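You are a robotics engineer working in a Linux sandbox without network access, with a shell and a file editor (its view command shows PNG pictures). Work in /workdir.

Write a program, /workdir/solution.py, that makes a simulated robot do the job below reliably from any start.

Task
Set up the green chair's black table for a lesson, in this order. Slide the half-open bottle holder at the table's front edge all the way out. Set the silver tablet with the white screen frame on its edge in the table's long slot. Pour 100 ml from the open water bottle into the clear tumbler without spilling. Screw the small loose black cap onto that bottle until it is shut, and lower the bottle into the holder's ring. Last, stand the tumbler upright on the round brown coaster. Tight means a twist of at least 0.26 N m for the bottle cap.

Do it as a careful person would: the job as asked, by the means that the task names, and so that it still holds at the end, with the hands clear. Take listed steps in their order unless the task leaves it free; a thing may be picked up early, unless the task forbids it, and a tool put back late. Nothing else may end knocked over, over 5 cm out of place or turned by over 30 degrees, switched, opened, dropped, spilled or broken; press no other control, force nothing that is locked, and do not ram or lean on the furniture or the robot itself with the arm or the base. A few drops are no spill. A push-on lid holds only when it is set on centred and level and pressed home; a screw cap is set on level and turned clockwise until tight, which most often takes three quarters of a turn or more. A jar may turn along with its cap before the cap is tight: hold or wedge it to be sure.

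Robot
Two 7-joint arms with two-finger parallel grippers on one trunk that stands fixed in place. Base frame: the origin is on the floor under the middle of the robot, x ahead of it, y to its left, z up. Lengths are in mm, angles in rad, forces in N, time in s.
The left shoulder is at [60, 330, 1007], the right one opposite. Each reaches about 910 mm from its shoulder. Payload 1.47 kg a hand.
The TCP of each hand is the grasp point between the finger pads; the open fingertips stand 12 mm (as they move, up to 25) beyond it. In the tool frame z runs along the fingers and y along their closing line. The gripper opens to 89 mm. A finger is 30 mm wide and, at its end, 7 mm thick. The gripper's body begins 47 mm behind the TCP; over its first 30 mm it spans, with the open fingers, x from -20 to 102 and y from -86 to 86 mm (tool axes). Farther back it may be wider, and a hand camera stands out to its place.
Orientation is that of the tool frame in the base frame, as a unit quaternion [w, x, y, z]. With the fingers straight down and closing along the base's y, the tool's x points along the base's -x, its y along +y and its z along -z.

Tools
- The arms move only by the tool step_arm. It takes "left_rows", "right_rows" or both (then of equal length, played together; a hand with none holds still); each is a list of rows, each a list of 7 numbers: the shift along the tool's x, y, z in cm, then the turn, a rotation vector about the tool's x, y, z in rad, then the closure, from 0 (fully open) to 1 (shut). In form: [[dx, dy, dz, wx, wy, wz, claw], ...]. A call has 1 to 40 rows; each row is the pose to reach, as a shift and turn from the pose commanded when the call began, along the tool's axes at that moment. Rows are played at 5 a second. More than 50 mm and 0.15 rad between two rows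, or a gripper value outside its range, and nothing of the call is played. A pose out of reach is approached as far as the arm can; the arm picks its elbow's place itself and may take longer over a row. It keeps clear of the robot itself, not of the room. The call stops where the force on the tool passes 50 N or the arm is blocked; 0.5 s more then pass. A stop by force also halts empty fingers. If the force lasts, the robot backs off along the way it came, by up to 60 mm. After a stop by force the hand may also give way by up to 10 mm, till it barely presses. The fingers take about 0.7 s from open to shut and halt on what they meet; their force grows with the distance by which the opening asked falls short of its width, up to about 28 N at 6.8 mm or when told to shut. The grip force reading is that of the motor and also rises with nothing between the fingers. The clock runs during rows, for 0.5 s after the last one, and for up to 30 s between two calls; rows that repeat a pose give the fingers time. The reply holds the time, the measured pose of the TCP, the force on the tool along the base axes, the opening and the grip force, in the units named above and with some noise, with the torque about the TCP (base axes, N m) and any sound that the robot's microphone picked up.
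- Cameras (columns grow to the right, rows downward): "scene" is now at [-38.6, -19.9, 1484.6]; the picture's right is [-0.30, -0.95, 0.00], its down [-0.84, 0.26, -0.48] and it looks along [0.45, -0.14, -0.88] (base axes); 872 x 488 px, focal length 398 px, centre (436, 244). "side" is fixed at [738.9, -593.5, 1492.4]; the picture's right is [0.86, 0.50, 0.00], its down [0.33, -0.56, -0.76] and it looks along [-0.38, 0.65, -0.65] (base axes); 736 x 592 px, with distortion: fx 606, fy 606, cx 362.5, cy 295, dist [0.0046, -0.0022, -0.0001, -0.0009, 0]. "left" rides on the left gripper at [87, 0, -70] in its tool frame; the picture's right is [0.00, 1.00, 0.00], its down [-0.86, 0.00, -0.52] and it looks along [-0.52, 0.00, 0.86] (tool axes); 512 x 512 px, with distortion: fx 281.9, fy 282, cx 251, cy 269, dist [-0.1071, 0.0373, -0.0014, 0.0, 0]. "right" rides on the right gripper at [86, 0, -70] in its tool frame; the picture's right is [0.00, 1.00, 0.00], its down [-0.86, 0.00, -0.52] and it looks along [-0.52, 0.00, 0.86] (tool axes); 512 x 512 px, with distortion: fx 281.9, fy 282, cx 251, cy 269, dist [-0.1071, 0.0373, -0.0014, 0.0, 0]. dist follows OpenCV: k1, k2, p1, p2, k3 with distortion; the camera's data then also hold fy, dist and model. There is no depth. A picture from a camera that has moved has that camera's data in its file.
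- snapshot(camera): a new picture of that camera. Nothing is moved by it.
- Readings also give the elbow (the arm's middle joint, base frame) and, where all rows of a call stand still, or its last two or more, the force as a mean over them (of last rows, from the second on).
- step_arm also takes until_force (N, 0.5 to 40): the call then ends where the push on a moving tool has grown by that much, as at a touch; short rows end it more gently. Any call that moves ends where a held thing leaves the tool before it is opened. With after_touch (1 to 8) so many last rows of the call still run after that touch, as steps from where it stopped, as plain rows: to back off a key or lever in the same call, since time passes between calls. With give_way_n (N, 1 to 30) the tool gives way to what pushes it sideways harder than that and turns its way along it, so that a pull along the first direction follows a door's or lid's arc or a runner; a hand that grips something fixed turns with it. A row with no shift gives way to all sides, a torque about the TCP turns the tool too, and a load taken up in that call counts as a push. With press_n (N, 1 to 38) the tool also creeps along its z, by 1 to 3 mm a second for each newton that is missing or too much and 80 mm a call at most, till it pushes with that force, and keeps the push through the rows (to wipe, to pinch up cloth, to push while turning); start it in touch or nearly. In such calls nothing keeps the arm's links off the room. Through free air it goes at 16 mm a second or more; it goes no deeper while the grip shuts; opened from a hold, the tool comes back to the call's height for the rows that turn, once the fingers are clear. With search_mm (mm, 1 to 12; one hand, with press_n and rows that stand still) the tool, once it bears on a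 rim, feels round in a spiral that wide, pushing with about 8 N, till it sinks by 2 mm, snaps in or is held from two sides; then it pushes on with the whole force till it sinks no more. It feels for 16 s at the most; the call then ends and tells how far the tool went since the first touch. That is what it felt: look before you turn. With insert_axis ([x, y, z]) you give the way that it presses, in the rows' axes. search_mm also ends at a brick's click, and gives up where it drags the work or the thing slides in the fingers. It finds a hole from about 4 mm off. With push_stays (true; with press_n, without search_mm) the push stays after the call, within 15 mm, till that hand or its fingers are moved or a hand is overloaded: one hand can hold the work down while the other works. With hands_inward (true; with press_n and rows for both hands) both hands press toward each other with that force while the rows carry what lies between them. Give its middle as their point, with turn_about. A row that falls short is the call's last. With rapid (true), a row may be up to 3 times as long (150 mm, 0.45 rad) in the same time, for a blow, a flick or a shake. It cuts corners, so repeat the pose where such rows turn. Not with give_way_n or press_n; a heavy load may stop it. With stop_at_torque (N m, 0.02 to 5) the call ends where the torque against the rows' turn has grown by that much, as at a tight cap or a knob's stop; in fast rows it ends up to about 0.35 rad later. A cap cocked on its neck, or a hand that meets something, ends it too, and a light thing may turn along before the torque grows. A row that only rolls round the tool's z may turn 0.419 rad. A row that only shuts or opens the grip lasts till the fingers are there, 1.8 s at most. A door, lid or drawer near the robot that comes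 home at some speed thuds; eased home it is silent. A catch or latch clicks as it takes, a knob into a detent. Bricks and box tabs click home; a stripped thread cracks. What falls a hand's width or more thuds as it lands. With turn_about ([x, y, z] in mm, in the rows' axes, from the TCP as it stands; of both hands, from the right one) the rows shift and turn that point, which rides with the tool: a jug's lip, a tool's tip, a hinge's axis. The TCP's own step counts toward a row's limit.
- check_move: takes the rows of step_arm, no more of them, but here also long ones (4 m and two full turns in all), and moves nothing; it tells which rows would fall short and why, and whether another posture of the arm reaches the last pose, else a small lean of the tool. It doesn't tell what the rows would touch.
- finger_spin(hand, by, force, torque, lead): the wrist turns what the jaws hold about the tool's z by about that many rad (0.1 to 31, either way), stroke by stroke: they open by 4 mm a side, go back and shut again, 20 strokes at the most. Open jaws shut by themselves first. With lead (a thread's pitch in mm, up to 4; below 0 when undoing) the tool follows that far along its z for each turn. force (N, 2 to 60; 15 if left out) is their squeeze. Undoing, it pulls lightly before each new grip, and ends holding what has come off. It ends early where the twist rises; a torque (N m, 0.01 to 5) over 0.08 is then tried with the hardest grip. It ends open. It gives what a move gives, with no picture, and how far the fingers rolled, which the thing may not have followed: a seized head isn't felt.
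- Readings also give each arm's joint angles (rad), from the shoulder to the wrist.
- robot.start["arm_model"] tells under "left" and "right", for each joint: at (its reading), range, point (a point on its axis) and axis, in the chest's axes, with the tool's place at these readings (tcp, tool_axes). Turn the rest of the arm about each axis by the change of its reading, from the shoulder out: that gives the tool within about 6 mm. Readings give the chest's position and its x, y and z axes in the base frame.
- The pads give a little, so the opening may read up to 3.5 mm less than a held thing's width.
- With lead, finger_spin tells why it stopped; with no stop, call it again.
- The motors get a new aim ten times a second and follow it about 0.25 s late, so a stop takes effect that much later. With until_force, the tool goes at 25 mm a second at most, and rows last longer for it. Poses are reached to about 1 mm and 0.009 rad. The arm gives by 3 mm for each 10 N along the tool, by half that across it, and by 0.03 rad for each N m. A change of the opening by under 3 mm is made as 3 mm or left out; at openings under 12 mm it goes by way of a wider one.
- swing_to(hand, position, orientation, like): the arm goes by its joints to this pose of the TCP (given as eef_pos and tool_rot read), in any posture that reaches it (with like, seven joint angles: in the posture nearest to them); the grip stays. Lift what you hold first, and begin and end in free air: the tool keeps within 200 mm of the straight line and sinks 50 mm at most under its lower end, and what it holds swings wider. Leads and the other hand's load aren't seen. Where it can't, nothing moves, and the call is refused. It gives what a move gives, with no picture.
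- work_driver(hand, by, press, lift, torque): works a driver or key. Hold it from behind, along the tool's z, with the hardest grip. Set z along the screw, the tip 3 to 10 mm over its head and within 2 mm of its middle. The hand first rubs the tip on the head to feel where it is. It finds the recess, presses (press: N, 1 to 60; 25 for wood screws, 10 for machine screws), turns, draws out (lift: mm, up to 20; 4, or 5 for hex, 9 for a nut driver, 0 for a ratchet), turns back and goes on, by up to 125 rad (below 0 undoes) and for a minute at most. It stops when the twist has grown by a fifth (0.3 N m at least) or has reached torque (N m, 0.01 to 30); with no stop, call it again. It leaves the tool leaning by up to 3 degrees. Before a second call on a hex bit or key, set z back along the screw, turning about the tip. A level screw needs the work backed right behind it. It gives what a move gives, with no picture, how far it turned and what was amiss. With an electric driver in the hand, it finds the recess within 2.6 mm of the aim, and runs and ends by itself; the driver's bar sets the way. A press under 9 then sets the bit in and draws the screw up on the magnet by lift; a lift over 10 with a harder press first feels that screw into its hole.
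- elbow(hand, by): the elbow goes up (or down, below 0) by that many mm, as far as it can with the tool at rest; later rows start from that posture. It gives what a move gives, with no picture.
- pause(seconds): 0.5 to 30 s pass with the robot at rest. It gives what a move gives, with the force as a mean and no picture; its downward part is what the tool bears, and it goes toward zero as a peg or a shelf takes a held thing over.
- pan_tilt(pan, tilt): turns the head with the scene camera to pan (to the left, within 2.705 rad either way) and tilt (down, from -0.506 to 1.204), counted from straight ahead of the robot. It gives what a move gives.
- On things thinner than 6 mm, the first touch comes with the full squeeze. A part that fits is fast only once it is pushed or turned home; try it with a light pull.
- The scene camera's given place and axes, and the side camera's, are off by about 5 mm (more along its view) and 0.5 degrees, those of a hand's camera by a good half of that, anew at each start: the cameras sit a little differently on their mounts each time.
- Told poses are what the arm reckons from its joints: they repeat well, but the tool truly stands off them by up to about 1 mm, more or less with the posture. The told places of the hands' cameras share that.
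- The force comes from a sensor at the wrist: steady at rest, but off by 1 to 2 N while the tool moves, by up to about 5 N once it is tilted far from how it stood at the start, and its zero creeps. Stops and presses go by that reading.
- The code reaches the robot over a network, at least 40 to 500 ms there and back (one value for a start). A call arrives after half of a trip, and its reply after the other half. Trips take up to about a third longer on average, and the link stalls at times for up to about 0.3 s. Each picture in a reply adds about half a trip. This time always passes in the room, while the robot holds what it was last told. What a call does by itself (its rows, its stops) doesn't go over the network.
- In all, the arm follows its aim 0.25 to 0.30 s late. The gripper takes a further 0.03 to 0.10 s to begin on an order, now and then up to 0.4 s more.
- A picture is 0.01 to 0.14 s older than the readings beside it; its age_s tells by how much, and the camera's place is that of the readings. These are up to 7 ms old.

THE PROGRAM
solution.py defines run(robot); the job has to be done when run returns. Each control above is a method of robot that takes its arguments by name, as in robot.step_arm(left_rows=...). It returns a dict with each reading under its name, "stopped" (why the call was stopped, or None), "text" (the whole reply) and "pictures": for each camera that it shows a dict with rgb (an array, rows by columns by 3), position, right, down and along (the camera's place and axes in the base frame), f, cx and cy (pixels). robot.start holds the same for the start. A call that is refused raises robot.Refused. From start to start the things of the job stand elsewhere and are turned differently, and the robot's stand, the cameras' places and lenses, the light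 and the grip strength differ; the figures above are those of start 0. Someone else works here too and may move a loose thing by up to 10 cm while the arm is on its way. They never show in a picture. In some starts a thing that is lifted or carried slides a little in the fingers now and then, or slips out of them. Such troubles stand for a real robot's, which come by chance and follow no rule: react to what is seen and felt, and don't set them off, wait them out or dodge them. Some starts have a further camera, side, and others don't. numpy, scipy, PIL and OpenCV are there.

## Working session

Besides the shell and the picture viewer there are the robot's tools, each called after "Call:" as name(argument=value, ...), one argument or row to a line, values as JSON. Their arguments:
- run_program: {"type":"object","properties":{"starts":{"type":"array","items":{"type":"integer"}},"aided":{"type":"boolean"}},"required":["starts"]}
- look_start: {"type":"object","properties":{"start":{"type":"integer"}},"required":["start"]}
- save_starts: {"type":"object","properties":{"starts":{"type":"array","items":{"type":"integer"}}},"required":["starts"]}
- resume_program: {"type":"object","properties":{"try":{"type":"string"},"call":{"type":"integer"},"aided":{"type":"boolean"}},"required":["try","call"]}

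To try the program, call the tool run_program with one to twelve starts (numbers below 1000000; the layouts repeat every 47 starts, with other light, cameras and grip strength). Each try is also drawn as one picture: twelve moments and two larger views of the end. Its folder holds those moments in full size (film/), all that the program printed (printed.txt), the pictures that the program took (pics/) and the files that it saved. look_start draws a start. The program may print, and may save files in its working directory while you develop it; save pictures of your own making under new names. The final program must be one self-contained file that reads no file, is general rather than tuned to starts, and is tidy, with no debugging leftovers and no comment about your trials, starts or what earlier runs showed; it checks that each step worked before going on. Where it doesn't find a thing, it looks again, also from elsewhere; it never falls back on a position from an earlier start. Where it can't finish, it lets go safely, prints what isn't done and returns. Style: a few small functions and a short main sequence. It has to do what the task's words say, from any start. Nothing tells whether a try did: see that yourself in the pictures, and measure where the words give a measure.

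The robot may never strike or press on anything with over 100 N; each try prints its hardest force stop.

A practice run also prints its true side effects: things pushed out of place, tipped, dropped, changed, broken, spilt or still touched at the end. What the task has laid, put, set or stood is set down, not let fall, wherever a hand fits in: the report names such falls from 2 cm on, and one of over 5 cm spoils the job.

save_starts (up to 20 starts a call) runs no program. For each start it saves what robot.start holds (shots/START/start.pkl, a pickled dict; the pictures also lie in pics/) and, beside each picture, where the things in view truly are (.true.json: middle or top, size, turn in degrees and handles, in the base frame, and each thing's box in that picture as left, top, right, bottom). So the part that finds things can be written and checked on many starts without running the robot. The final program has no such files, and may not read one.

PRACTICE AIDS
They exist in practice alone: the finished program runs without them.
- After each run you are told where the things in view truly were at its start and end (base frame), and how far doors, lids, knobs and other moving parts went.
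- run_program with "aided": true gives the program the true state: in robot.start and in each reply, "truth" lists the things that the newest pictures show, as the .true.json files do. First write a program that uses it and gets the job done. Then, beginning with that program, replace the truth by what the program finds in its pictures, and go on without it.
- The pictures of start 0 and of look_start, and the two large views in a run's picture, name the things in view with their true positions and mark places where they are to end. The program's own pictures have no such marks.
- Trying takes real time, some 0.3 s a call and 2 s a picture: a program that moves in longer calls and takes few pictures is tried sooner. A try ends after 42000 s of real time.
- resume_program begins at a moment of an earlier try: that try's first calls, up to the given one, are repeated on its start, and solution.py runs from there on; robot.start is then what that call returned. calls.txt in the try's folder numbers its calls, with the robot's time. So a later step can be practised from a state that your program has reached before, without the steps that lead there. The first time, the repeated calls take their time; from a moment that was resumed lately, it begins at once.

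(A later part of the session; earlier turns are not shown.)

```bash
cd /workdir; cat > /workdir/dump.py <<'EOF'
import json,glob,pickle,sys,os
for s in sorted(int(x) for x in os.listdir('shots')):
    T={}
    for f in glob.glob(f'shots/{s}/pics/*.true.json'):
        for t in json.load(open(f))['things']: T[t['name']]=t
    d=pickle.load(open(f'shots/{s}/start.pkl','rb'))
    print('==',s,list(d['pictures']),d['left_eef_pos'],d['right_eef_pos'],d['chest position'],d['head pan, tilt'])
    for n,t in sorted(T.items()):
        print('   ',n,{k:v for k,v in t.items() if k not in('name','box')})
EOF
python3 dump.py | head -150
```

```text
== 0 ['scene', 'right', 'left', 'side'] [330.6, 209.5, 1168.7] [363.6, -143.8, 1185.0] [-0.0, 0.0, 1007.1] [-0.304, 1.075]
    bottle cap {'centre': [470.0, 150.0, 777.0], 'size': [32.0, 32.0, 16.0], 'yaw': -90.0, 'tilt': 0, 'foot_top_z': [770.0, 785.0]}
    coaster {'centre': [653.0, -83.0, 773.0], 'size': [100.0, 100.0, 6.0], 'yaw': -95.0, 'tilt': 0, 'foot_top_z': [770.0, 776.0]}
    green chair bottle holder {'centre': [301.0, 164.0, 759.0], 'handles': [[235.0, 162.0, 751.0]], 'moves': 'slides', 'axis': [-1.0, -0.03, 0.0], 'now': 60.0, 'shut_open': [0.0, 102.0]}
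    green chair bottle holder ring {'top': [276.0, 164.0, 710.0], 'size': [76.0, 76.0], 'yaw': -89.0}
    green chair holder stirrup {'centre': [294.0, 164.0, 724.0], 'moves': 'turns', 'axis': [-0.03, 1.0, 0.0], 'pivot': [276.0, 164.0, 748.0], 'now': -37.1, 'shut_open': [-90.0, 0.0]}
    green chair tablet slot {'top': [315.0, -85.0, 757.0], 'size': [340.0, 15.0], 'yaw': -89.0}
    tablet {'centre': [452.0, -170.0, 775.0], 'size': [138.0, 10.0, 213.0], 'yaw': -180.0, 'tilt': 90, 'foot_top_z': [770.0, 780.0]}
    tumbler {'centre': [605.0, 143.0, 816.0], 'size': [80.0, 78.0, 92.0], 'yaw': 125.0, 'tilt': 0, 'foot_top_z': [770.0, 862.0]}
    water bottle {'centre': [489.0, 46.0, 857.0], 'size': [71.0, 69.0, 174.0], 'yaw': -97.0, 'tilt': 0, 'foot_top_z': [770.0, 944.0]}
== 1 ['scene', 'right', 'left', 'side'] [363.8, 144.9, 1176.9] [361.2, -151.7, 1167.2] [-0.0, 0.1, 1007.1] [0.286, 0.927]
    bottle cap {'centre': [470.0, 100.0, 777.0], 'size': [32.0, 32.0, 16.0], 'yaw': -90.0, 'tilt': 0, 'foot_top_z': [770.0, 785.0]}
    coaster {'centre': [639.0, -280.0, 773.0], 'size': [100.0, 100.0, 6.0], 'yaw': 80.0, 'tilt': 0, 'foot_top_z': [770.0, 776.0]}
    green chair bottle holder {'centre': [301.0, 114.0, 759.0], 'handles': [[235.0, 112.0, 751.0]], 'moves': 'slides', 'axis': [-1.0, -0.03, 0.0], 'now': 60.0, 'shut_open': [0.0, 102.0]}
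    green chair bottle holder ring {'top': [276.0, 114.0, 710.0], 'size': [76.0, 76.0], 'yaw': -89.0}
    green chair table {'centre': [498.0, -71.0, 761.0], 'handles': [[492.0, -331.0, 761.0]], 'moves': 'turns', 'axis': [-1.0, -0.03, 0.0], 'pivot': [578.0, 212.0, 733.0], 'now': -0.0, 'shut_open': [0.0, 268.0]}
    green chair tablet slot {'top': [314.0, -135.0, 757.0], 'size': [340.0, 15.0], 'yaw': -89.0}
    tablet {'centre': [450.0, -220.0, 775.0], 'size': [138.0, 10.0, 213.0], 'yaw': -179.0, 'tilt': 90, 'foot_top_z': [770.0, 780.0]}
    tumbler {'centre': [649.0, -63.0, 816.0], 'size': [80.0, 78.0, 92.0], 'yaw': 117.0, 'tilt': 0, 'foot_top_z': [770.0, 862.0]}
    water bottle {'centre': [479.0, 15.0, 857.0], 'size': [71.0, 69.0, 174.0], 'yaw': -162.0, 'tilt': 0, 'foot_top_z': [770.0, 944.0]}
== 2 ['scene', 'right', 'left', 'side'] [369.9, 127.8, 1105.3] [364.9, -142.0, 1192.5] [0.1, 0.1, 1007.1] [-0.272, 0.836]
    bottle cap {'centre': [570.0, 100.0, 777.0], 'size': [32.0, 32.0, 16.0], 'yaw': -90.0, 'tilt': 0, 'foot_top_z': [770.0, 785.0]}
    coaster {'centre': [704.0, -219.0, 773.0], 'size': [100.0, 100.0, 6.0], 'yaw': 13.0, 'tilt': 0, 'foot_top_z': [770.0, 776.0]}
    green chair bottle holder {'centre': [401.0, 114.0, 759.0], 'handles': [[335.0, 112.0, 751.0]], 'moves': 'slides', 'axis': [-1.0, -0.03, 0.0], 'now': 60.0, 'shut_open': [0.0, 102.0]}
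    green chair bottle holder ring {'top': [376.0, 113.0, 710.0], 'size': [76.0, 76.0], 'yaw': -89.0}
    green chair holder stirrup {'centre': [394.0, 114.0, 724.0], 'moves': 'turns', 'axis': [-0.03, 1.0, 0.0], 'pivot': [376.0, 113.0, 748.0], 'now': -37.1, 'shut_open': [-90.0, 0.0]}
    green chair tablet slot {'top': [415.0, -135.0, 757.0], 'size': [340.0, 15.0], 'yaw': -89.0}
    tablet {'centre': [552.0, -220.0, 775.0], 'size': [138.0, 10.0, 213.0], 'yaw': -180.0, 'tilt': 90, 'foot_top_z': [770.0, 780.0]}
    tumbler {'centre': [705.0, 45.0, 816.0], 'size': [80.0, 78.0, 92.0], 'yaw': -12.0, 'tilt': 0, 'foot_top_z': [770.0, 862.0]}
    water bottle {'centre': [595.0, 2.0, 857.0], 'size': [71.0, 69.0, 174.0], 'yaw': -113.0, 'tilt': 0, 'foot_top_z': [770.0, 944.0]}
== 3 ['scene', 'right', 'left', 'side'] [334.4, 202.8, 1125.7] [371.2, -123.1, 1152.4] [-0.1, -0.1, 1006.9] [0.07, 0.887]
    bottle cap {'centre': [520.0, 150.0, 777.0], 'size': [32.0, 32.0, 16.0], 'yaw': -90.0, 'tilt': 0, 'foot_top_z': [770.0, 785.0]}
    coaster {'centre': [684.0, -145.0, 773.0], 'size': [100.0, 100.0, 6.0], 'yaw': 155.0, 'tilt': 0, 'foot_top_z': [770.0, 776.0]}
    green chair bottle holder {'centre': [351.0, 164.0, 759.0], 'handles': [[285.0, 162.0, 751.0]], 'moves': 'slides', 'axis': [-1.0, -0.03, 0.0], 'now': 60.0, 'shut_open': [0.0, 102.0]}
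    green chair bottle holder ring {'top': [326.0, 163.0, 710.0], 'size': [76.0, 76.0], 'yaw': -89.0}
    green chair holder stirrup {'centre': [344.0, 164.0, 724.0], 'moves': 'turns', 'axis': [-0.03, 1.0, 0.0], 'pivot': [326.0, 163.0, 748.0], 'now': -37.1, 'shut_open': [-90.0, 0.0]}
    green chair table {'centre': [548.0, -21.0, 761.0], 'handles': [[542.0, -281.0, 761.0]], 'moves': 'turns', 'axis': [-1.0, -0.03, 0.0], 'pivot': [628.0, 262.0, 733.0], 'now': -0.0, 'shut_open': [0.0, 268.0]}
    green chair tablet slot {'top': [365.0, -85.0, 757.0], 'size': [340.0, 15.0], 'yaw': -89.0}
    tablet {'centre': [502.0, -170.0, 775.0], 'size': [138.0, 10.0, 213.0], 'yaw': -180.0, 'tilt': 90, 'foot_top_z': [770.0, 780.0]}
    tumbler {'centre': [671.0, 205.0, 816.0], 'size': [80.0, 78.0, 92.0], 'yaw': -54.0, 'tilt': 0, 'foot_top_z': [770.0, 862.0]}
    water bottle {'centre': [550.0, 67.0, 857.0], 'size': [71.0, 69.0, 174.0], 'yaw': 34.0, 'tilt': 0, 'foot_top_z': [770.0, 944.0]}
== 4 ['scene', 'right', 'left', 'side'] [369.9, 129.0, 1119.3] [349.3, -176.9, 1159.6] [-0.1, 0.1, 1006.9] [-0.34, 0.899]
    bottle cap {'centre': [520.0, 100.0, 777.0], 'size': [32.0, 32.0, 16.0], 'yaw': -90.0, 'tilt': 0, 'foot_top_z': [770.0, 785.0]}
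    coaster {'centre': [666.0, -254.0, 773.0], 'size': [100.0, 100.0, 6.0], 'yaw': -125.0, 'tilt': 0, 'foot_top_z': [770.0, 776.0]}
    green chair bottle holder {'centre': [351.0, 114.0, 759.0], 'handles': [[285.0, 112.0, 751.0]], 'moves': 'slides', 'axis': [-1.0, -0.03, 0.0], 'now': 60.0, 'shut_open': [0.0, 102.0]}
    green chair bottle holder ring {'top': [326.0, 113.0, 710.0], 'size': [76.0, 76.0], 'yaw': -89.0}
    green chair holder stirrup {'centre': [344.0, 114.0, 724.0], 'moves': 'turns', 'axis': [-0.03, 1.0, 0.0], 'pivot': [326.0, 113.0, 748.0], 'now': -37.1, 'shut_open': [-90.0, 0.0]}
    green chair table {'centre': [548.0, -71.0, 761.0], 'handles': [[542.0, -331.0, 761.0]], 'moves': 'turns', 'axis': [-1.0, -0.03, 0.0], 'pivot': [628.0, 212.0, 733.0], 'now': -0.0, 'shut_open': [0.0, 268.0]}
    green chair tablet slot {'top': [365.0, -135.0, 757.0], 'size': [340.0, 15.0], 'yaw': -89.0}
    tablet {'centre': [502.0, -220.0, 775.0], 'size': [138.0, 10.0, 213.0], 'yaw': -180.0, 'tilt': 90, 'foot_top_z': [770.0, 780.0]}
    tumbler {'centre': [689.0, -19.0, 816.0], 'size': [80.0, 78.0, 92.0], 'yaw': 104.0, 'tilt': 0, 'foot_top_z': [770.0, 862.0]}
    water bottle {'centre': [555.0, 22.0, 857.0], 'size': [71.0, 69.0, 174.0], 'yaw': 135.0, 'tilt': 0, 'foot_top_z': [770.0, 944.0]}
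== 5 ['scene', 'right', 'left', 'side'] [370.6, 126.2, 1196.9] [351.6, -172.8, 1108.7] [-0.0, -0.0, 1007.0] [-0.003, 0.909]
    bottle cap {'centre': [520.0, 100.0, 777.0], 'size': [32.0, 32.0, 16.0], 'yaw': -90.0, 'tilt': 0, 'foot_top_z': [770.0, 785.0]}
    coaster {'centre': [613.0, -237.0, 773.0], 'size': [100.0, 100.0, 6.0], 'yaw': -140.0, 'tilt': 0, 'foot_top_z': [770.0, 776.0]}
    green chair bottle holder {'centre': [351.0, 114.0, 759.0], 'handles': [[285.0, 112.0, 751.0]], 'moves': 'slides', 'axis': [-1.0, -0.03, 0.0], 'now': 60.0, 'shut_open': [0.0, 102.0]}
    green chair bottle holder ring {'top': [326.0, 113.0, 710.0], 'size': [76.0, 76.0], 'yaw': -89.0}
    green chair table {'centre': [548.0, -71.0, 761.0], 'handles': [[542.0, -331.0, 761.0]], 'moves': 'turns', 'axis': [-1.0, -0.03, 0.0], 'pivot': [628.0, 212.0, 733.0], 'now': -0.0, 'shut_open': [0.0, 268.0]}
    green chair tablet slot {'top': [365.0, -135.0, 757.0], 'size': [340.0, 15.0], 'yaw': -89.0}
    tablet {'centre': [500.0, -220.0, 776.0], 'size': [138.0, 10.0, 213.0], 'yaw': -179.0, 'tilt': 90, 'foot_top_z': [769.0, 783.0]}
    tumbler {'centre': [645.0, -28.0, 816.0], 'size': [80.0, 78.0, 92.0], 'yaw': 58.0, 'tilt': 0, 'foot_top_z': [770.0, 862.0]}
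    water bottle {'centre': [534.0, -22.0, 857.0], 'size': [71.0, 69.0, 174.0], 'yaw': 162.0, 'tilt': 0, 'foot_top_z': [770.0, 944.0]}
== 6 ['scene', 'right', 'left', 'side'] [397.0, 237.9, 1107.9] [377.3, -104.0, 1103.9] [0.1, -0.1, 1007.1] [-0.194, 0.862]
    bottle cap {'centre': [570.0, 150.0, 777.0], 'size': [32.0, 32.0, 16.0], 'yaw': -90.0, 'tilt': 0, 'foot_top_z': [770.0, 785.0]}
    coaster {'centre': [670.0, -183.0, 773.0], 'size': [100.0, 100.0, 6.0], 'yaw': -77.0, 'tilt': 0, 'foot_top_z': [770.0, 776.0]}
    green chair bottle holder {'centre': [401.0, 164.0, 759.0], 'handles': [[335.0, 162.0, 751.0]], 'moves': 'slides', 'axis': [-1.0, -0.03, 0.0], 'now': 60.0, 'shut_open': [0.0, 102.0]}
    green chair bottle holder ring {'top': [376.0, 164.0, 710.0], 'size': [76.0, 76.0], 'yaw': -89.0}
    green chair holder stirrup {'centre': [394.0, 164.0, 724.0], 'moves': 'turns', 'axis': [-0.03, 1.0, 0.0], 'pivot': [376.0, 164.0, 748.0], 'now': -37.1, 'shut_open': [-90.0, 0.0]}
    green chair table {'centre': [598.0, -21.0, 761.0], 'handles': [[592.0, -281.0, 761.0]], 'moves': 'turns', 'axis': [-1.0, -0.03, 0.0], 'pivot': [678.0, 262.0, 733.0], 'now': -0.0, 'shut_open': [0.0, 268.0]}
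    green chair tablet slot {'top': [414.0, -85.0, 757.0], 'size': [340.0, 15.0], 'yaw': -89.0}
    tablet {'centre': [550.0, -170.0, 775.0], 'size': [138.0, 10.0, 213.0], 'yaw': -179.0, 'tilt': 90, 'foot_top_z': [770.0, 780.0]}
    tumbler {'centre': [743.0, 47.0, 816.0], 'size': [80.0, 78.0, 92.0], 'yaw': -153.0, 'tilt': 0, 'foot_top_z': [770.0, 862.0]}
    water bottle {'centre': [607.0, 37.0, 857.0], 'size': [71.0, 69.0, 174.0], 'yaw': 177.0, 'tilt': 0, 'foot_top_z': [770.0, 944.0]}
== 7 ['scene', 'right', 'left', 'side'] [358.2, 158.9, 1133.4] [362.8, -146.9, 1123.9] [0.1, -0.0, 1006.9] [0.171, 0.909]
    bottle cap {'centre': [520.0, 150.0, 777.0], 'size': [32.0, 32.0, 16.0], 'yaw': -90.0, 'tilt': 0, 'foot_top_z': [770.0, 785.0]}
    coaster {'centre': [641.0, -202.0, 773.0], 'size': [100.0, 100.0, 6.0], 'yaw': 127.0, 'tilt': 0, 'foot_top_z': [770.0, 776.0]}
    green chair bottle holder {'centre': [351.0, 164.0, 759.0], 'handles': [[285.0, 162.0, 751.0]], 'moves': 'slides', 'axis': [-1.0, -0.03, 0.0], 'now': 60.0, 'shut_open': [0.0, 102.0]}
    green chair bottle holder ring {'top': [326.0, 163.0, 710.0], 'size': [76.0, 76.0], 'yaw': -89.0}
    green chair holder stirrup {'centre': [344.0, 164.0, 724.0], 'moves': 'turns', 'axis': [-0.03, 1.0, 0.0], 'pivot': [326.0, 163.0, 748.0], 'now': -37.1, 'shut_open': [-90.0, 0.0]}
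    green chair table {'centre': [548.0, -21.0, 761.0], 'handles': [[542.0, -281.0, 761.0]], 'moves': 'turns', 'axis': [-1.0, -0.03, 0.0], 'pivot': [628.0, 262.0, 733.0], 'now': -0.0, 'shut_open': [0.0, 268.0]}
    green chair tablet slot {'top': [365.0, -85.0, 757.0], 'size': [340.0, 15.0], 'yaw': -89.0}
    tablet {'centre': [502.0, -170.0, 775.0], 'size': [138.0, 10.0, 213.0], 'yaw': -180.0, 'tilt': 90, 'foot_top_z': [770.0, 780.0]}
    tumbler {'centre': [632.0, 166.0, 816.0], 'size': [80.0, 78.0, 92.0], 'yaw': 111.0, 'tilt': 0, 'foot_top_z': [770.0, 862.0]}
    water bottle {'centre': [545.0, 42.0, 857.0], 'size': [71.0, 69.0, 174.0], 'yaw': 1.0, 'tilt': 0, 'foot_top_z': [770.0, 944.0]}
== 8 ['scene', 'right', 'left', 'side'] [375.9, 111.0, 1113.6] [354.6, -166.4, 1164.4] [-0.1, -0.0, 1006.8] [-0.339, 0.845]
    bottle cap {'centre': [520.0, 100.0, 777.0], 'size': [32.0, 32.0, 16.0], 'yaw': -90.0, 'tilt': 0, 'foot_top_z': [770.0, 785.0]}
    coaster {'centre': [639.0, -235.0, 773.0], 'size': [100.0, 100.0, 6.0], 'yaw': 13.0, 'tilt': 0, 'foot_top_z': [770.0, 776.0]}
    green chair bottle holder {'centre': [351.0, 114.0, 759.0], 'handles': [[285.0, 112.0, 751.0]], 'moves': 'slides', 'axis': [-1.0, -0.03, 0.0], 'now': 60.0, 'shut_open': [0.0, 102.0]}
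    green chair bottle holder ring {'top': [326.0, 113.0, 710.0], 'size': [76.0, 76.0], 'yaw': -89.0}
    green chair holder stirrup {'centre': [344.0, 114.0, 724.0], 'moves': 'turns', 'axis': [-0.03, 1.0, 0.0], 'pivot': [326.0, 113.0, 748.0], 'now': -37.1, 'shut_open': [-90.0, 0.0]}
    green chair table {'centre': [548.0, -71.0, 761.0], 'handles': [[542.0, -331.0, 761.0]], 'moves': 'turns', 'axis': [-1.0, -0.03, 0.0], 'pivot': [628.0, 212.0, 733.0], 'now': -0.0, 'shut_open': [0.0, 268.0]}
    green chair tablet slot {'top': [364.0, -135.0, 757.0], 'size': [340.0, 15.0], 'yaw': -89.0}
    tablet {'centre': [502.0, -220.0, 775.0], 'size': [138.0, 10.0, 213.0], 'yaw': -179.0, 'tilt': 90, 'foot_top_z': [770.0, 780.0]}
    tumbler {'centre': [435.0, 75.0, 816.0], 'size': [80.0, 78.0, 92.0], 'yaw': -71.0, 'tilt': 0, 'foot_top_z': [770.0, 862.0]}
    water bottle {'centre': [559.0, -10.0, 857.0], 'size': [71.0, 69.0, 174.0], 'yaw': -1.0, 'tilt': 0, 'foot_top_z': [770.0, 944.0]}
== 9 ['scene', 'right', 'left', 'side'] [355.9, 163.0, 1172.0] [359.4, -154.3, 1174.8] [-0.0, -0.1, 1007.0] [0.309, 0.901]
    bottle cap {'centre': [570.0, 150.0, 777.0], 'size': [32.0, 32.0, 16.0], 'yaw': -90.0, 'tilt': 0, 'foot_top_z': [770.0, 785.0]}
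    coaster {'centre': [735.0, -242.0, 773.0], 'size': [100.0, 100.0, 6.0], 'yaw': 0.0, 'tilt': 0, 'foot_top_z': [770.0, 776.0]}
    green chair bottle holder {'centre': [401.0, 164.0, 759.0], 'handles': [[335.0, 162.0, 751.0]], 'moves': 'slides', 'axis': [-1.0, -0.03, 0.0], 'now': 60.0, 'shut_open': [0.0, 102.0]}
    green chair bottle holder ring {'top': [376.0, 163.0, 710.0], 'size': [76.0, 76.0], 'yaw': -89.0}
    green chair holder stirrup {'centre': [394.0, 164.0, 724.0], 'moves': 'turns', 'axis': [-0.03, 1.0, 0.0], 'pivot': [376.0, 163.0, 748.0], 'now': -37.1, 'shut_open': [-90.0, 0.0]}
    green chair tablet slot {'top': [415.0, -85.0, 757.0], 'size': [340.0, 15.0], 'yaw': -89.0}
    tablet {'centre': [552.0, -170.0, 775.0], 'size': [138.0, 10.0, 213.0], 'yaw': -180.0, 'tilt': 90, 'foot_top_z': [770.0, 780.0]}
    tumbler {'centre': [736.0, 51.0, 816.0], 'size': [80.0, 78.0, 92.0], 'yaw': -131.0, 'tilt': 0, 'foot_top_z': [770.0, 862.0]}
    water bottle {'centre': [608.0, 66.0, 857.0], 'size': [71.0, 69.0, 174.0], 'yaw': -78.0, 'tilt': 0, 'foot_top_z': [770.0, 944.0]}
== 10 ['scene', 'right', 'left', 'side'] [357.4, 159.7, 1131.1] [371.3, -125.4, 1146.9] [-0.1, -0.0, 1006.8] [0.33, 0.977]
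    bottle cap {'centre': [470.0, 150.0, 777.0], 'size': [32.0, 32.0, 16.0], 'yaw': -90.0, 'tilt': 0, 'foot_top_z': [770.0, 785.0]}
    coaster {'centre': [574.0, -151.0, 773.0], 'size': [100.0, 100.0, 6.0], 'yaw': 73.0, 'tilt': 0, 'foot_top_z': [770.0, 776.0]}
    green chair bottle holder {'centre': [301.0, 164.0, 759.0], 'handles': [[235.0, 162.0, 751.0]], 'moves': 'slides', 'axis': [-1.0, -0.03, 0.0], 'now': 60.0, 'shut_open': [0.0, 102.0]}
    green chair bottle holder ring {'top': [276.0, 164.0, 710.0], 'size': [76.0, 76.0], 'yaw': -89.0}
    green chair holder stirrup {'centre': [294.0, 164.0, 724.0], 'moves': 'turns', 'axis': [-0.03, 1.0, 0.0], 'pivot': [276.0, 164.0, 748.0], 'now': -37.1, 'shut_open': [-90.0, 0.0]}
    green chair table {'centre': [498.0, -21.0, 761.0], 'handles': [[492.0, -281.0, 761.0]], 'moves': 'turns', 'axis': [-1.0, -0.03, 0.0], 'pivot': [578.0, 262.0, 733.0], 'now': -0.0, 'shut_open': [0.0, 268.0]}
    green chair tablet slot {'top': [314.0, -85.0, 757.0], 'size': [340.0, 15.0], 'yaw': -89.0}
    tablet {'centre': [450.0, -170.0, 775.0], 'size': [138.0, 10.0, 213.0], 'yaw': -179.0, 'tilt': 90, 'foot_top_z': [770.0, 780.0]}
    tumbler {'centre': [640.0, 3.0, 816.0], 'size': [80.0, 78.0, 92.0], 'yaw': 93.0, 'tilt': 0, 'foot_top_z': [770.0, 862.0]}
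    water bottle {'centre': [480.0, 44.0, 857.0], 'size': [71.0, 69.0, 174.0], 'yaw': 168.0, 'tilt': 0, 'foot_top_z': [770.0, 944.0]}
== 11 ['scene', 'right', 'left', 'side'] [347.8, 180.0, 1146.1] [356.5, -163.0, 1171.5] [0.1, -0.1, 1007.0] [0.077, 1.084]
    bottle cap {'centre': [470.0, 100.0, 777.0], 'size': [32.0, 32.0, 16.0], 'yaw': -90.0, 'tilt': 0, 'foot_top_z': [770.0, 785.0]}
    coaster {'centre': [597.0, -208.0, 773.0], 'size': [100.0, 100.0, 6.0], 'yaw': -25.0, 'tilt': 0, 'foot_top_z': [770.0, 776.0]}
    green chair bottle holder {'centre': [301.0, 114.0, 759.0], 'handles': [[235.0, 112.0, 751.0]], 'moves': 'slides', 'axis': [-1.0, -0.03, 0.0], 'now': 60.0, 'shut_open': [0.0, 102.0]}
    green chair bottle holder ring {'top': [276.0, 114.0, 710.0], 'size': [76.0, 76.0], 'yaw': -89.0}
    green chair holder stirrup {'centre': [294.0, 114.0, 724.0], 'moves': 'turns', 'axis': [-0.03, 1.0, 0.0], 'pivot': [276.0, 114.0, 748.0], 'now': -37.1, 'shut_open': [-90.0, 0.0]}
    green chair table {'centre': [498.0, -71.0, 761.0], 'handles': [[492.0, -331.0, 761.0]], 'moves': 'turns', 'axis': [-1.0, -0.03, 0.0], 'pivot': [578.0, 212.0, 733.0], 'now': -0.0, 'shut_open': [0.0, 268.0]}
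    green chair tablet slot {'top': [315.0, -135.0, 757.0], 'size': [340.0, 15.0], 'yaw': -89.0}
    tablet {'centre': [452.0, -220.0, 775.0], 'size': [138.0, 10.0, 213.0], 'yaw': -180.0, 'tilt': 90, 'foot_top_z': [770.0, 780.0]}
    tumbler {'centre': [639.0, 152.0, 816.0], 'size': [80.0, 78.0, 92.0], 'yaw': 71.0, 'tilt': 0, 'foot_top_z': [770.0, 862.0]}
    water bottle {'centre': [487.0, -7.0, 857.0], 'size': [71.0, 69.0, 174.0], 'yaw': 41.0, 'tilt': 0, 'foot_top_z': [770.0, 944.0]}
== 12 ['scene', 'right', 'left', 'side'] [359.6, 155.5, 1112.3] [353.6, -167.5, 1185.9] [0.0, -0.1, 1007.0] [0.035, 1.011]
    bottle cap {'centre': [520.0, 100.0, 777.0], 'size': [32.0, 32.0, 16.0], 'yaw': -90.0, 'tilt': 0, 'foot_top_z': [770.0, 785.0]}
    coaster {'centre': [690.0, -159.0, 773.0], 'size': [100.0, 100.0, 6.0], 'yaw': 150.0, 'tilt': 0, 'foot_top_z': [770.0, 776.0]}
    green chair bottle holder {'centre': [351.0, 114.0, 759.0], 'handles': [[285.0, 112.0, 751.0]], 'moves': 'slides', 'axis': [-1.0, -0.03, 0.0], 'now': 60.0, 'shut_open': [0.0, 102.0]}
    green chair bottle holder ring {'top': [326.0, 113.0, 710.0], 'size': [76.0, 76.0], 'yaw': -89.0}
    green chair holder stirrup {'centre': [344.0, 114.0, 724.0], 'moves': 'turns', 'axis': [-0.03, 1.0, 0.0], 'pivot': [326.0, 113.0, 748.0], 'now': -37.1, 'shut_open': [-90.0, 0.0]}
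    green chair tablet slot {'top': [365.0, -135.0, 757.0], 'size': [340.0, 15.0], 'yaw': -89.0}
    tablet {'centre': [502.0, -220.0, 775.0], 'size': [138.0, 10.0, 213.0], 'yaw': -180.0, 'tilt': 90, 'foot_top_z': [770.0, 780.0]}
    tumbler {'centre': [692.0, 158.0, 816.0], 'size': [80.0, 78.0, 92.0], 'yaw': 68.0, 'tilt': 0, 'foot_top_z': [770.0, 862.0]}
    water bottle {'centre': [586.0, 1.0, 857.0], 'size': [71.0, 69.0, 174.0], 'yaw': 72.0, 'tilt': 0, 'foot_top_z': [770.0, 944.0]}
== 13 ['scene', 'right', 'left', 'side'] [334.8, 203.3, 1166.4] [372.8, -119.4, 1138.0] [0.1, 0.0, 1007.0] [0.347, 0.866]
    bottle cap {'centre': [470.0, 150.0, 777.0], 'size': [32.0, 32.0, 16.0], 'yaw': -90.0, 'tilt': 0, 'foot_top_z': [770.0, 785.0]}
    coaster {'centre': [631.0, -219.0, 773.0], 'size': [100.0, 100.0, 6.0], 'yaw': 4.0, 'tilt': 0, 'foot_top_z': [770.0, 776.0]}
    green chair bottle holder {'centre': [301.0, 164.0, 759.0], 'handles': [[235.0, 162.0, 751.0]], 'moves': 'slides', 'axis': [-1.0, -0.03, 0.0], 'now': 60.0, 'shut_open': [0.0, 102.0]}
    green chair bottle holder ring {'top': [276.0, 164.0, 710.0], 'size': [76.0, 76.0], 'yaw': -89.0}
    green chair holder stirrup {'centre': [294.0, 164.0, 724.0], 'moves': 'turns', 'axis': [-0.03, 1.0, 0.0], 'pivot': [276.0, 164.0, 748.0], 'now': -37.1, 'shut_open': [-90.0, 0.0]}
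    green chair table {'centre': [498.0, -21.0, 761.0], 'handles': [[492.0, -281.0, 761.0]], 'moves': 'turns', 'axis': [-1.0, -0.03, 0.0], 'pivot': [578.0, 262.0, 733.0], 'now': -0.0, 'shut_open': [0.0, 268.0]}
    green chair tablet slot {'top': [314.0, -85.0, 757.0], 'size': [340.0, 15.0], 'yaw': -89.0}
    tablet {'centre': [450.0, -170.0, 775.0], 'size': [138.0, 10.0, 213.0], 'yaw': -179.0, 'tilt': 90, 'foot_top_z': [770.0, 780.0]}
    tumbler {'centre': [588.0, -5.0, 816.0], 'size': [80.0, 78.0, 92.0], 'yaw': 176.0, 'tilt': 0, 'foot_top_z': [770.0, 862.0]}
    water bottle {'centre': [480.0, 49.0, 857.0], 'size': [71.0, 69.0, 174.0], 'yaw': -122.0, 'tilt': 0, 'foot_top_z': [770.0, 944.0]}
== 14 ['scene', 'right', 'left', 'side'] [331.7, 208.2, 1147.7] [382.2, -86.9, 1192.2] [0.0, 0.0, 1007.1] [0.157, 0.942]
    bottle cap {'centre': [520.0, 150.0, 777.0], 'size': [32.0, 32.0, 16.0], 'yaw': -90.0, 'tilt': 0, 'foot_top_z': [770.0, 785.0]}Traceback (most recent call last):
  File "/workdir/dump.py", line 9, in <module>
    print('   ',n,{k:v for k,v in t.items() if k not in('name','box')})
    ~~~~~^^^^^^^^^^^^^^^^^^^^^^^^^^^^^^^^^^^^^^^^^^^^^^^^^^^^^^^^^^^^^^
BrokenPipeError: [Errno 32] Broken pipe
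```

```bash
cd /workdir; cat > /workdir/dump.py <<'EOF'
import json,glob,pickle,sys,os
import numpy as np
for s in sorted(int(x) for x in os.listdir('shots')):
    T={}
    for f in glob.glob(f'shots/{s}/pics/*.true.json'):
        for t in json.load(open(f))['things']: T[t['name']]=t
    d=pickle.load(open(f'shots/{s}/start.pkl','rb'))
    sl=np.array(T['green chair tablet slot']['top'])
    def rel(n):
        if n not in T: return None
        c=np.array(T[n]['centre'])-sl
        return [int(c[0]),int(c[1])]
    print(s,len(d['pictures']),'slot',sl,T['green chair tablet slot']['yaw'],'hold',T['green chair bottle holder']['now'],'tab',rel('tablet'),T['tablet']['yaw'],T['tablet']['foot_top_z'],'cap',rel('bottle cap'),'bot',rel('water bottle'),'tum',rel('tumbler'),'coa',rel('coaster'),[n for n in T if n not in ('tablet','bottle cap','water bottle','tumbler','coaster') and 'green' not in n])
EOF
python3 dump.py
```

```text
0 4 slot [315. -85. 757.] -89.0 hold 60.0 tab [137, -85] -180.0 [770.0, 780.0] cap [155, 235] bot [174, 131] tum [290, 228] coa [338, 2] []
1 4 slot [ 314. -135.  757.] -89.0 hold 60.0 tab [136, -85] -179.0 [770.0, 780.0] cap [156, 235] bot [165, 150] tum [335, 72] coa [325, -145] []
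2 4 slot [ 415. -135.  757.] -89.0 hold 60.0 tab [137, -85] -180.0 [770.0, 780.0] cap [155, 235] bot [180, 137] tum [290, 180] coa [289, -84] []
3 4 slot [365. -85. 757.] -89.0 hold 60.0 tab [137, -85] -180.0 [770.0, 780.0] cap [155, 235] bot [185, 152] tum [306, 290] coa [319, -60] []
4 4 slot [ 365. -135.  757.] -89.0 hold 60.0 tab [137, -85] -180.0 [770.0, 780.0] cap [155, 235] bot [190, 157] tum [324, 116] coa [301, -119] []
5 4 slot [ 365. -135.  757.] -89.0 hold 60.0 tab [135, -85] -179.0 [769.0, 783.0] cap [155, 235] bot [169, 113] tum [280, 107] coa [248, -102] []
6 4 slot [414. -85. 757.] -89.0 hold 60.0 tab [136, -85] -179.0 [770.0, 780.0] cap [156, 235] bot [193, 122] tum [329, 132] coa [256, -98] []
7 4 slot [365. -85. 757.] -89.0 hold 60.0 tab [137, -85] -180.0 [770.0, 780.0] cap [155, 235] bot [180, 127] tum [267, 251] coa [276, -117] []
8 4 slot [ 364. -135.  757.] -89.0 hold 60.0 tab [138, -85] -179.0 [770.0, 780.0] cap [156, 235] bot [195, 125] tum [71, 210] coa [275, -100] []
9 4 slot [415. -85. 757.] -89.0 hold 60.0 tab [137, -85] -180.0 [770.0, 780.0] cap [155, 235] bot [193, 151] tum [321, 136] coa [320, -157] []
10 4 slot [314. -85. 757.] -89.0 hold 60.0 tab [136, -85] -179.0 [770.0, 780.0] cap [156, 235] bot [166, 129] tum [326, 88] coa [260, -66] []
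11 4 slot [ 315. -135.  757.] -89.0 hold 60.0 tab [137, -85] -180.0 [770.0, 780.0] cap [155, 235] bot [172, 128] tum [324, 287] coa [282, -73] []
12 4 slot [ 365. -135.  757.] -89.0 hold 60.0 tab [137, -85] -180.0 [770.0, 780.0] cap [155, 235] bot [221, 136] tum [327, 293] coa [325, -24] []
13 4 slot [314. -85. 757.] -89.0 hold 60.0 tab [136, -85] -179.0 [770.0, 780.0] cap [156, 235] bot [166, 134] tum [274, 80] coa [317, -134] []
14 4 slot [365. -85. 757.] -89.0 hold 60.0 tab [137, -85] -180.0 [770.0, 780.0] cap [155, 235] bot [164, 90] tum [280, 253] coa [279, 50] []
15 4 slot [364. -85. 757.] -89.0 hold 60.0 tab [136, -85] -179.0 [770.0, 780.0] cap [156, 235] bot [200, 99] tum [75, 148] coa [273, -157] []
16 4 slot [315. -35. 757.] -89.0 hold 60.0 tab [134, -84] -179.0 [769.0, 783.0] cap [155, 235] bot [170, 101] tum [267, 104] coa [245, -73] []
17 4 slot [ 364. -135.  757.] -89.0 hold 60.0 tab [136, -85] -179.0 [770.0, 780.0] cap [156, 235] bot [159, 129] tum [273, 153] coa [293, -59] []
18 4 slot [364. -35. 757.] -89.0 hold 60.0 tab [137, -85] -180.0 [768.0, 784.0] cap [156, 235] bot [151, 145] tum [259, 262] coa [235, -15] []
19 4 slot [ 364. -135.  757.] -89.0 hold 60.0 tab [136, -85] -179.0 [770.0, 780.0] cap [156, 235] bot [167, 75] tum [322, 98] coa [328, -107] []
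20 4 slot [365. -35. 757.] -89.0 hold 60.0 tab [134, -84] -179.0 [768.0, 784.0] cap [155, 235] bot [162, 71] tum [313, 87] coa [235, -68] []
21 4 slot [ 415. -135.  757.] -89.0 hold 60.0 tab [137, -85] -180.0 [770.0, 780.0] cap [155, 235] bot [190, 127] tum [305, 299] coa [276, 2] []
22 4 slot [ 365. -135.  757.] -89.0 hold 60.0 tab [137, -85] -180.0 [770.0, 780.0] cap [155, 235] bot [153, 75] tum [270, 269] coa [292, -130] []
23 4 slot [415. -85. 757.] -89.0 hold 60.0 tab [136, -85] -180.0 [768.0, 784.0] cap [155, 235] bot [210, 91] tum [310, 278] coa [253, -33] []
24 4 slot [465. -85. 757.] -89.0 hold 60.0 tab [137, -85] -180.0 [770.0, 780.0] cap None bot [173, 154] tum [306, 166] coa [272, -14] []
25 4 slot [364. -85. 757.] -89.0 hold 60.0 tab [137, -85] -179.0 [770.0, 780.0] cap [156, 235] bot [160, 124] tum [279, 78] coa [284, -136] []
26 4 slot [365. -35. 757.] -89.0 hold 60.0 tab [137, -85] -179.0 [770.0, 780.0] cap None bot [212, 157] tum [270, 284] coa [321, -134] []
27 4 slot [364. -85. 757.] -89.0 hold 60.0 tab [136, -85] -179.0 [770.0, 780.0] cap [156, 235] bot [151, 139] tum [339, 93] coa [272, -69] []
28 4 slot [315. -85. 757.] -89.0 hold 60.0 tab [136, -85] -180.0 [769.0, 783.0] cap [155, 235] bot [161, 141] tum [328, 206] coa [252, -65] []
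29 4 slot [365. -85. 757.] -89.0 hold 60.0 tab [137, -85] -180.0 [770.0, 780.0] cap None bot [146, 166] tum [320, 210] coa [302, 1] []
30 4 slot [365. -85. 757.] -89.0 hold 60.0 tab [137, -85] -180.0 [770.0, 780.0] cap [155, 235] bot [206, 150] tum [276, 281] coa [326, -42] []
31 4 slot [ 365. -135.  757.] -89.0 hold 60.0 tab [136, -85] -180.0 [768.0, 785.0] cap [155, 235] bot [192, 124] tum [326, 298] coa [228, -40] []
32 4 slot [ 365. -135.  757.] -89.0 hold 60.0 tab [137, -85] -180.0 [770.0, 780.0] cap [155, 235] bot [150, 117] tum [290, 179] coa [298, -91] []
33 4 slot [414. -85. 757.] -89.0 hold 60.0 tab [136, -85] -179.0 [770.0, 780.0] cap [156, 235] bot [174, 78] tum [293, 153] coa [326, -143] []
34 4 slot [365. -85. 757.] -89.0 hold 60.0 tab [137, -85] -180.0 [770.0, 780.0] cap [155, 235] bot [169, 133] tum [297, 215] coa [309, -85] []
35 4 slot [314. -85. 757.] -89.0 hold 60.0 tab [137, -85] -179.0 [770.0, 780.0] cap [156, 235] bot [149, 117] tum [265, 123] coa [296, -9] []
36 4 slot [364. -85. 757.] -89.0 hold 60.0 tab [136, -85] -179.0 [770.0, 780.0] cap [156, 235] bot [159, 125] tum [294, 33] coa [320, -147] []
37 4 slot [ 365. -135.  757.] -89.0 hold 60.0 tab [137, -85] -180.0 [770.0, 780.0] cap [155, 235] bot [145, 98] tum [330, 290] coa [269, -86] []
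38 4 slot [ 364. -135.  757.] -89.0 hold 60.0 tab [136, -85] -179.0 [770.0, 780.0] cap [156, 235] bot [146, 124] tum [330, 127] coa [285, -158] []
39 4 slot [414. -85. 757.] -89.0 hold 60.0 tab [136, -85] -179.0 [770.0, 780.0] cap [156, 235] bot [165, 90] tum [266, 147] coa [318, -1] []
```

```bash
cd /workdir; mkdir -p v; python3 -c "
import cv2,numpy as np
ims=[cv2.imread(f'shots/{s}/pics/000_side.png') for s in (1,2,3,5,8,13)]
ims=[cv2.resize(i,(640,512)) for i in ims]
cv2.imwrite('v/a.png',np.vstack([np.hstack(ims[:3]),np.hstack(ims[3:])]))
"
```

```text
(no output)
```

View /workdir/v/a.png

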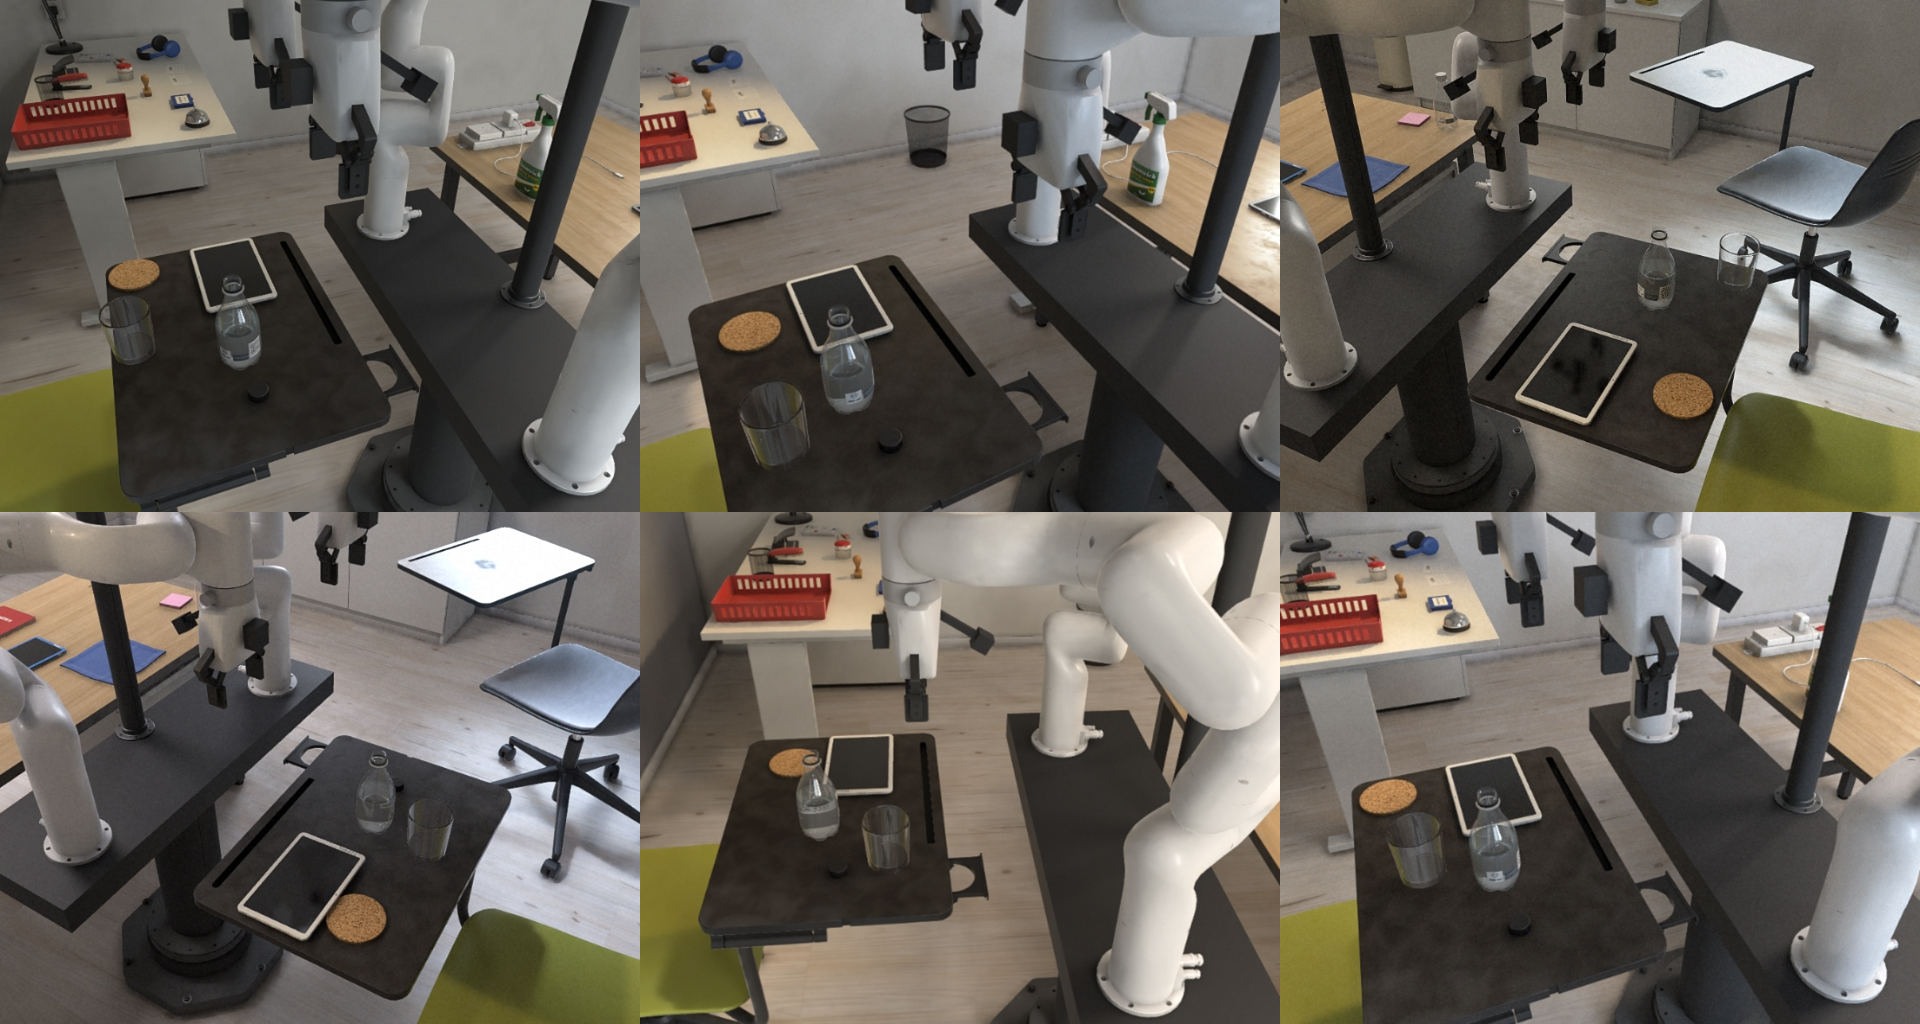

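```bash
cd /workdir; cat > lib0.py <<'EOF'
import numpy as np, cv2, time
from scipy.spatial.transform import Rotation as Rot
def quat2R(q): return Rot.from_quat([q[1],q[2],q[3],q[0]]).as_matrix()
def R2quat(R):
    q=Rot.from_matrix(R).as_quat(); return [float(q[3]),float(q[0]),float(q[1]),float(q[2])]
def toolR(az,pitch,roll=0):
    """fingers point along azimuth az, pitch below horizontal (deg); camera up at roll 0"""
    a,p=np.radians([az,pitch])
    z=np.array([np.cos(a)*np.cos(p),np.sin(a)*np.cos(p),-np.sin(p)])
    y=np.array([-np.sin(a),np.cos(a),0])*-1
    x=np.cross(y,z)
    return np.c_[x,y,z]@Rot.from_rotvec([0,0,np.radians(roll)]).as_matrix()
EOF
python3 -c "
from lib0 import *
print(toolR(0,90).round(2)); print(toolR(0,0).round(2)); print(toolR(180,90).round(2))"
cat > solution.py <<'EOF'
import numpy as np, time, os, sys, pickle
def run(robot):
    print(os.getcwd(), os.listdir('.'), sys.path, __file__ if '__file__' in globals() else None)
    try:
        import lib0; print('lib0 ok')
    except Exception as e: print(e)
    print([a for a in dir(robot) if not a.startswith('_')])
    t=time.time()
    r=robot.step_arm(left_rows=[[0,0,1,0,0,0,0],[0,0,2,0,0,0,0]])
    print(time.time()-t, r['text'], list(r), list(r.get('pictures',{})))
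    t=time.time()
    r=robot.snapshot(camera='left')
    print(time.time()-t, r['text'], list(r), list(r.get('pictures',{})))
    for i in range(12):
        t=time.time()
        r=robot.pause(seconds=1 if i<6 else 10)
        if i==0: print(r['text'])
        print(round(time.time()-t,2), r['time'], r['left_ft_force'], r['left_ft_torque'], r['right_ft_force'], r['right_ft_torque'])
    r=robot.check_move(left_rows=[[-60,0,20,0,0,0,0]])
    print(r)
    r=robot.pan_tilt(pan=0,tilt=0.9)
    print(r['text'], list(r.get('pictures',{})))
EOF
```

```text
[[ 1.  0.  0.]
 [ 0. -1.  0.]
 [ 0.  0. -1.]]
[[ 0.  0.  1.]
 [ 0. -1.  0.]
 [ 1.  0.  0.]]
[[-1.  0. -0.]
 [ 0.  1.  0.]
 [ 0.  0. -1.]]
```

Call:
run_program(
  starts=[0],
  aided=true,
)

```text
start 0: the program ran to its end; ended at 80 s after 16 calls; force stops 0; side effects: chair holder was not taken as far as it goes; picture: runs/003_start0/film.png
truly, at the start (base frame, mm): green chair bottle holder middle [301.0, 164.0, 759.0], slid to 60.0 (shut 0.0, open 102.0); tablet middle [452.0, -170.0, 775.0], turned -180.0 degrees; green chair tablet slot top [315.0, -85.0, 757.0], turned -89.0 degrees; water bottle middle [489.0, 46.0, 857.0], turned -97.0 degrees; tumbler middle [605.0, 143.0, 816.0], turned 125.0 degrees; green chair bottle holder ring top [276.0, 164.0, 710.0], turned -89.0 degrees; coaster middle [653.0, -83.0, 773.0], turned -95.0 degrees; bottle cap middle [470.0, 150.0, 777.0], turned -90.0 degrees; green chair holder stirrup middle [294.0, 164.0, 724.0], turned to -37.1 degrees (shut -90.0, open 0.0)
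truly, at the end (base frame, mm): green chair bottle holder middle [301.0, 164.0, 759.0], slid to 60.0 (shut 0.0, open 102.0); tablet middle [452.0, -170.0, 775.0], turned -180.0 degrees; green chair tablet slot top [315.0, -85.0, 757.0], turned -89.0 degrees; water bottle middle [489.0, 46.0, 857.0], turned -97.0 degrees; tumbler middle [605.0, 143.0, 816.0], turned 125.0 degrees; green chair bottle holder ring top [276.0, 164.0, 710.0], turned -89.0 degrees; coaster middle [653.0, -83.0, 773.0], turned -95.0 degrees; bottle cap middle [470.0, 150.0, 777.0], turned -90.0 degrees; green chair holder stirrup middle [294.0, 164.0, 724.0], turned to -37.1 degrees (shut -90.0, open 0.0)
truly, parts that move: green chair bottle holder slides from 0 (shut) to 102 (open) mm: 60 at the start, 60 to 60 on the way, 60 at the end; green chair holder stirrup turns from -90 (shut) to 0 (open) degrees: -37.1 at the start, -37.1 to -37.1 on the way, -37.1 at the end
01] [0.2, 0.0, -0.1] [0.0, 0.02, -0.01]
6.62 77.6 [0.0, 0.0, -0.4] [0.01, -0.02, 0.01] [0.0, 0.0, -0.1] [0.0, 0.0, 0.0]
{'stopped': None, 'text': 'left hand would fall short: row 1 (row 1: the arm is stretched; short by 221.0 mm and 0.0 rad; no clear posture reaches the last pose from here)', 'left hand would fall short': 'row 1 (row 1: the arm is stretched; short by 221.0 mm and 0.0 rad; no clear posture reaches the last pose from here)', 'truth': [{'name': 'green chair bottle holder', 'centre': [301.0, 164.0, 759.0], 'handles': [[235.0, 162.0, 751.0]], 'moves': 'slides', 'axis': [-1.0, -0.03, 0.0], 'now': 60.0, 'shut_open': [0.0, 102.0]}, {'name': 'tablet', 'centre': [452.0, -170.0, 775.0], 'size': [138.0, 10.0, 213.0], 'yaw': -180.0, 'tilt': 90, 'foot_top_z': [770.0, 780.0]}, {'name': 'green chair tablet slot', 'top':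 [315.0, -85.0, 757.0], 'size': [340.0, 15.0], 'yaw': -89.0}, {'name': 'water bottle', 'centre': [489.0, 46.0, 857.0], 'size': [71.0, 69.0, 174.0], 'yaw': -97.0, 'tilt': 0, 'foot_top_z': [770.0, 944.0]}, {'name': 'tumbler', 'centre': [605.0, 143.0, 816.0], 'size': [80.0, 78.0, 92.0], 'yaw': 125.0, 'tilt': 0, 'foot_top_z': [770.0, 862.0]}, {'name': 'green chair bottle holder ring', 'top': [276.0, 164.0, 710.0], 'size': [76.0, 76.0], 'yaw': -89.0}, {'name': 'coaster', 'centre': [653.0, -83.0, 773.0], 'size': [100.0, 100.0, 6.0], 'yaw': -95.0, 'tilt': 0, 'foot_top_z': [770.0, 776.0]}, {'name': 'bottle cap', 'centre': [470.0, 150.0, 777.0], 'size': [32.0, 32.0, 16.0], 'yaw': -90.0, 'tilt': 0, 'foot_top_z': [770.0, 785.0]}, {'name': 'green chair holder stirrup', 'centre': [294.0, 164.0, 724.0], 'moves': 'turns', 'axis': [-0.03, 1.0, 0.0], 'pivot': [276.0, 164.0, 748.0], 'now': -37.1, 'shut_open': [-90.0, 0.0]}], 'pictures': {}}
time: 79.4
left_eef_pos: [330.6, 209.1, 1148.8]
left_tool_rot: [0.0, 0.0, 1.0, 0.001]
left_ft_force: [0.0, 0.0, -0.2]
left_ft_torque: [0.0, -0.01, 0.01]
left_width: 88.8
left_finger_force: 0.0
left_joint angles: [1.154, -0.66, -0.44, 2.018, -0.271, 1.731, -2.389]
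left_elbow: [23.1, 469.0, 1268.0]
right_eef_pos: [363.6, -143.8, 1185.0]
right_tool_rot: [0.0, 0.0, 1.0, -0.003]
right_ft_force: [0.0, 0.0, -0.1]
right_ft_torque: [0.0, 0.01, 0.0]
right_width: 88.8
right_finger_force: 0.0
right_joint angles: [1.138, -0.372, -0.424, 1.735, -0.157, 1.749, -2.428]
right_elbow: [54.0, -395.0, 1296.9]
chest position: [-0.0, 0.0, 1007.1]
chest axes: [[1.0, 0.0, 0.0], [0.0, 1.0, 0.0], [0.0, 0.0, 1.0]]
head pan, tilt: [-0.002, 0.901] []
```

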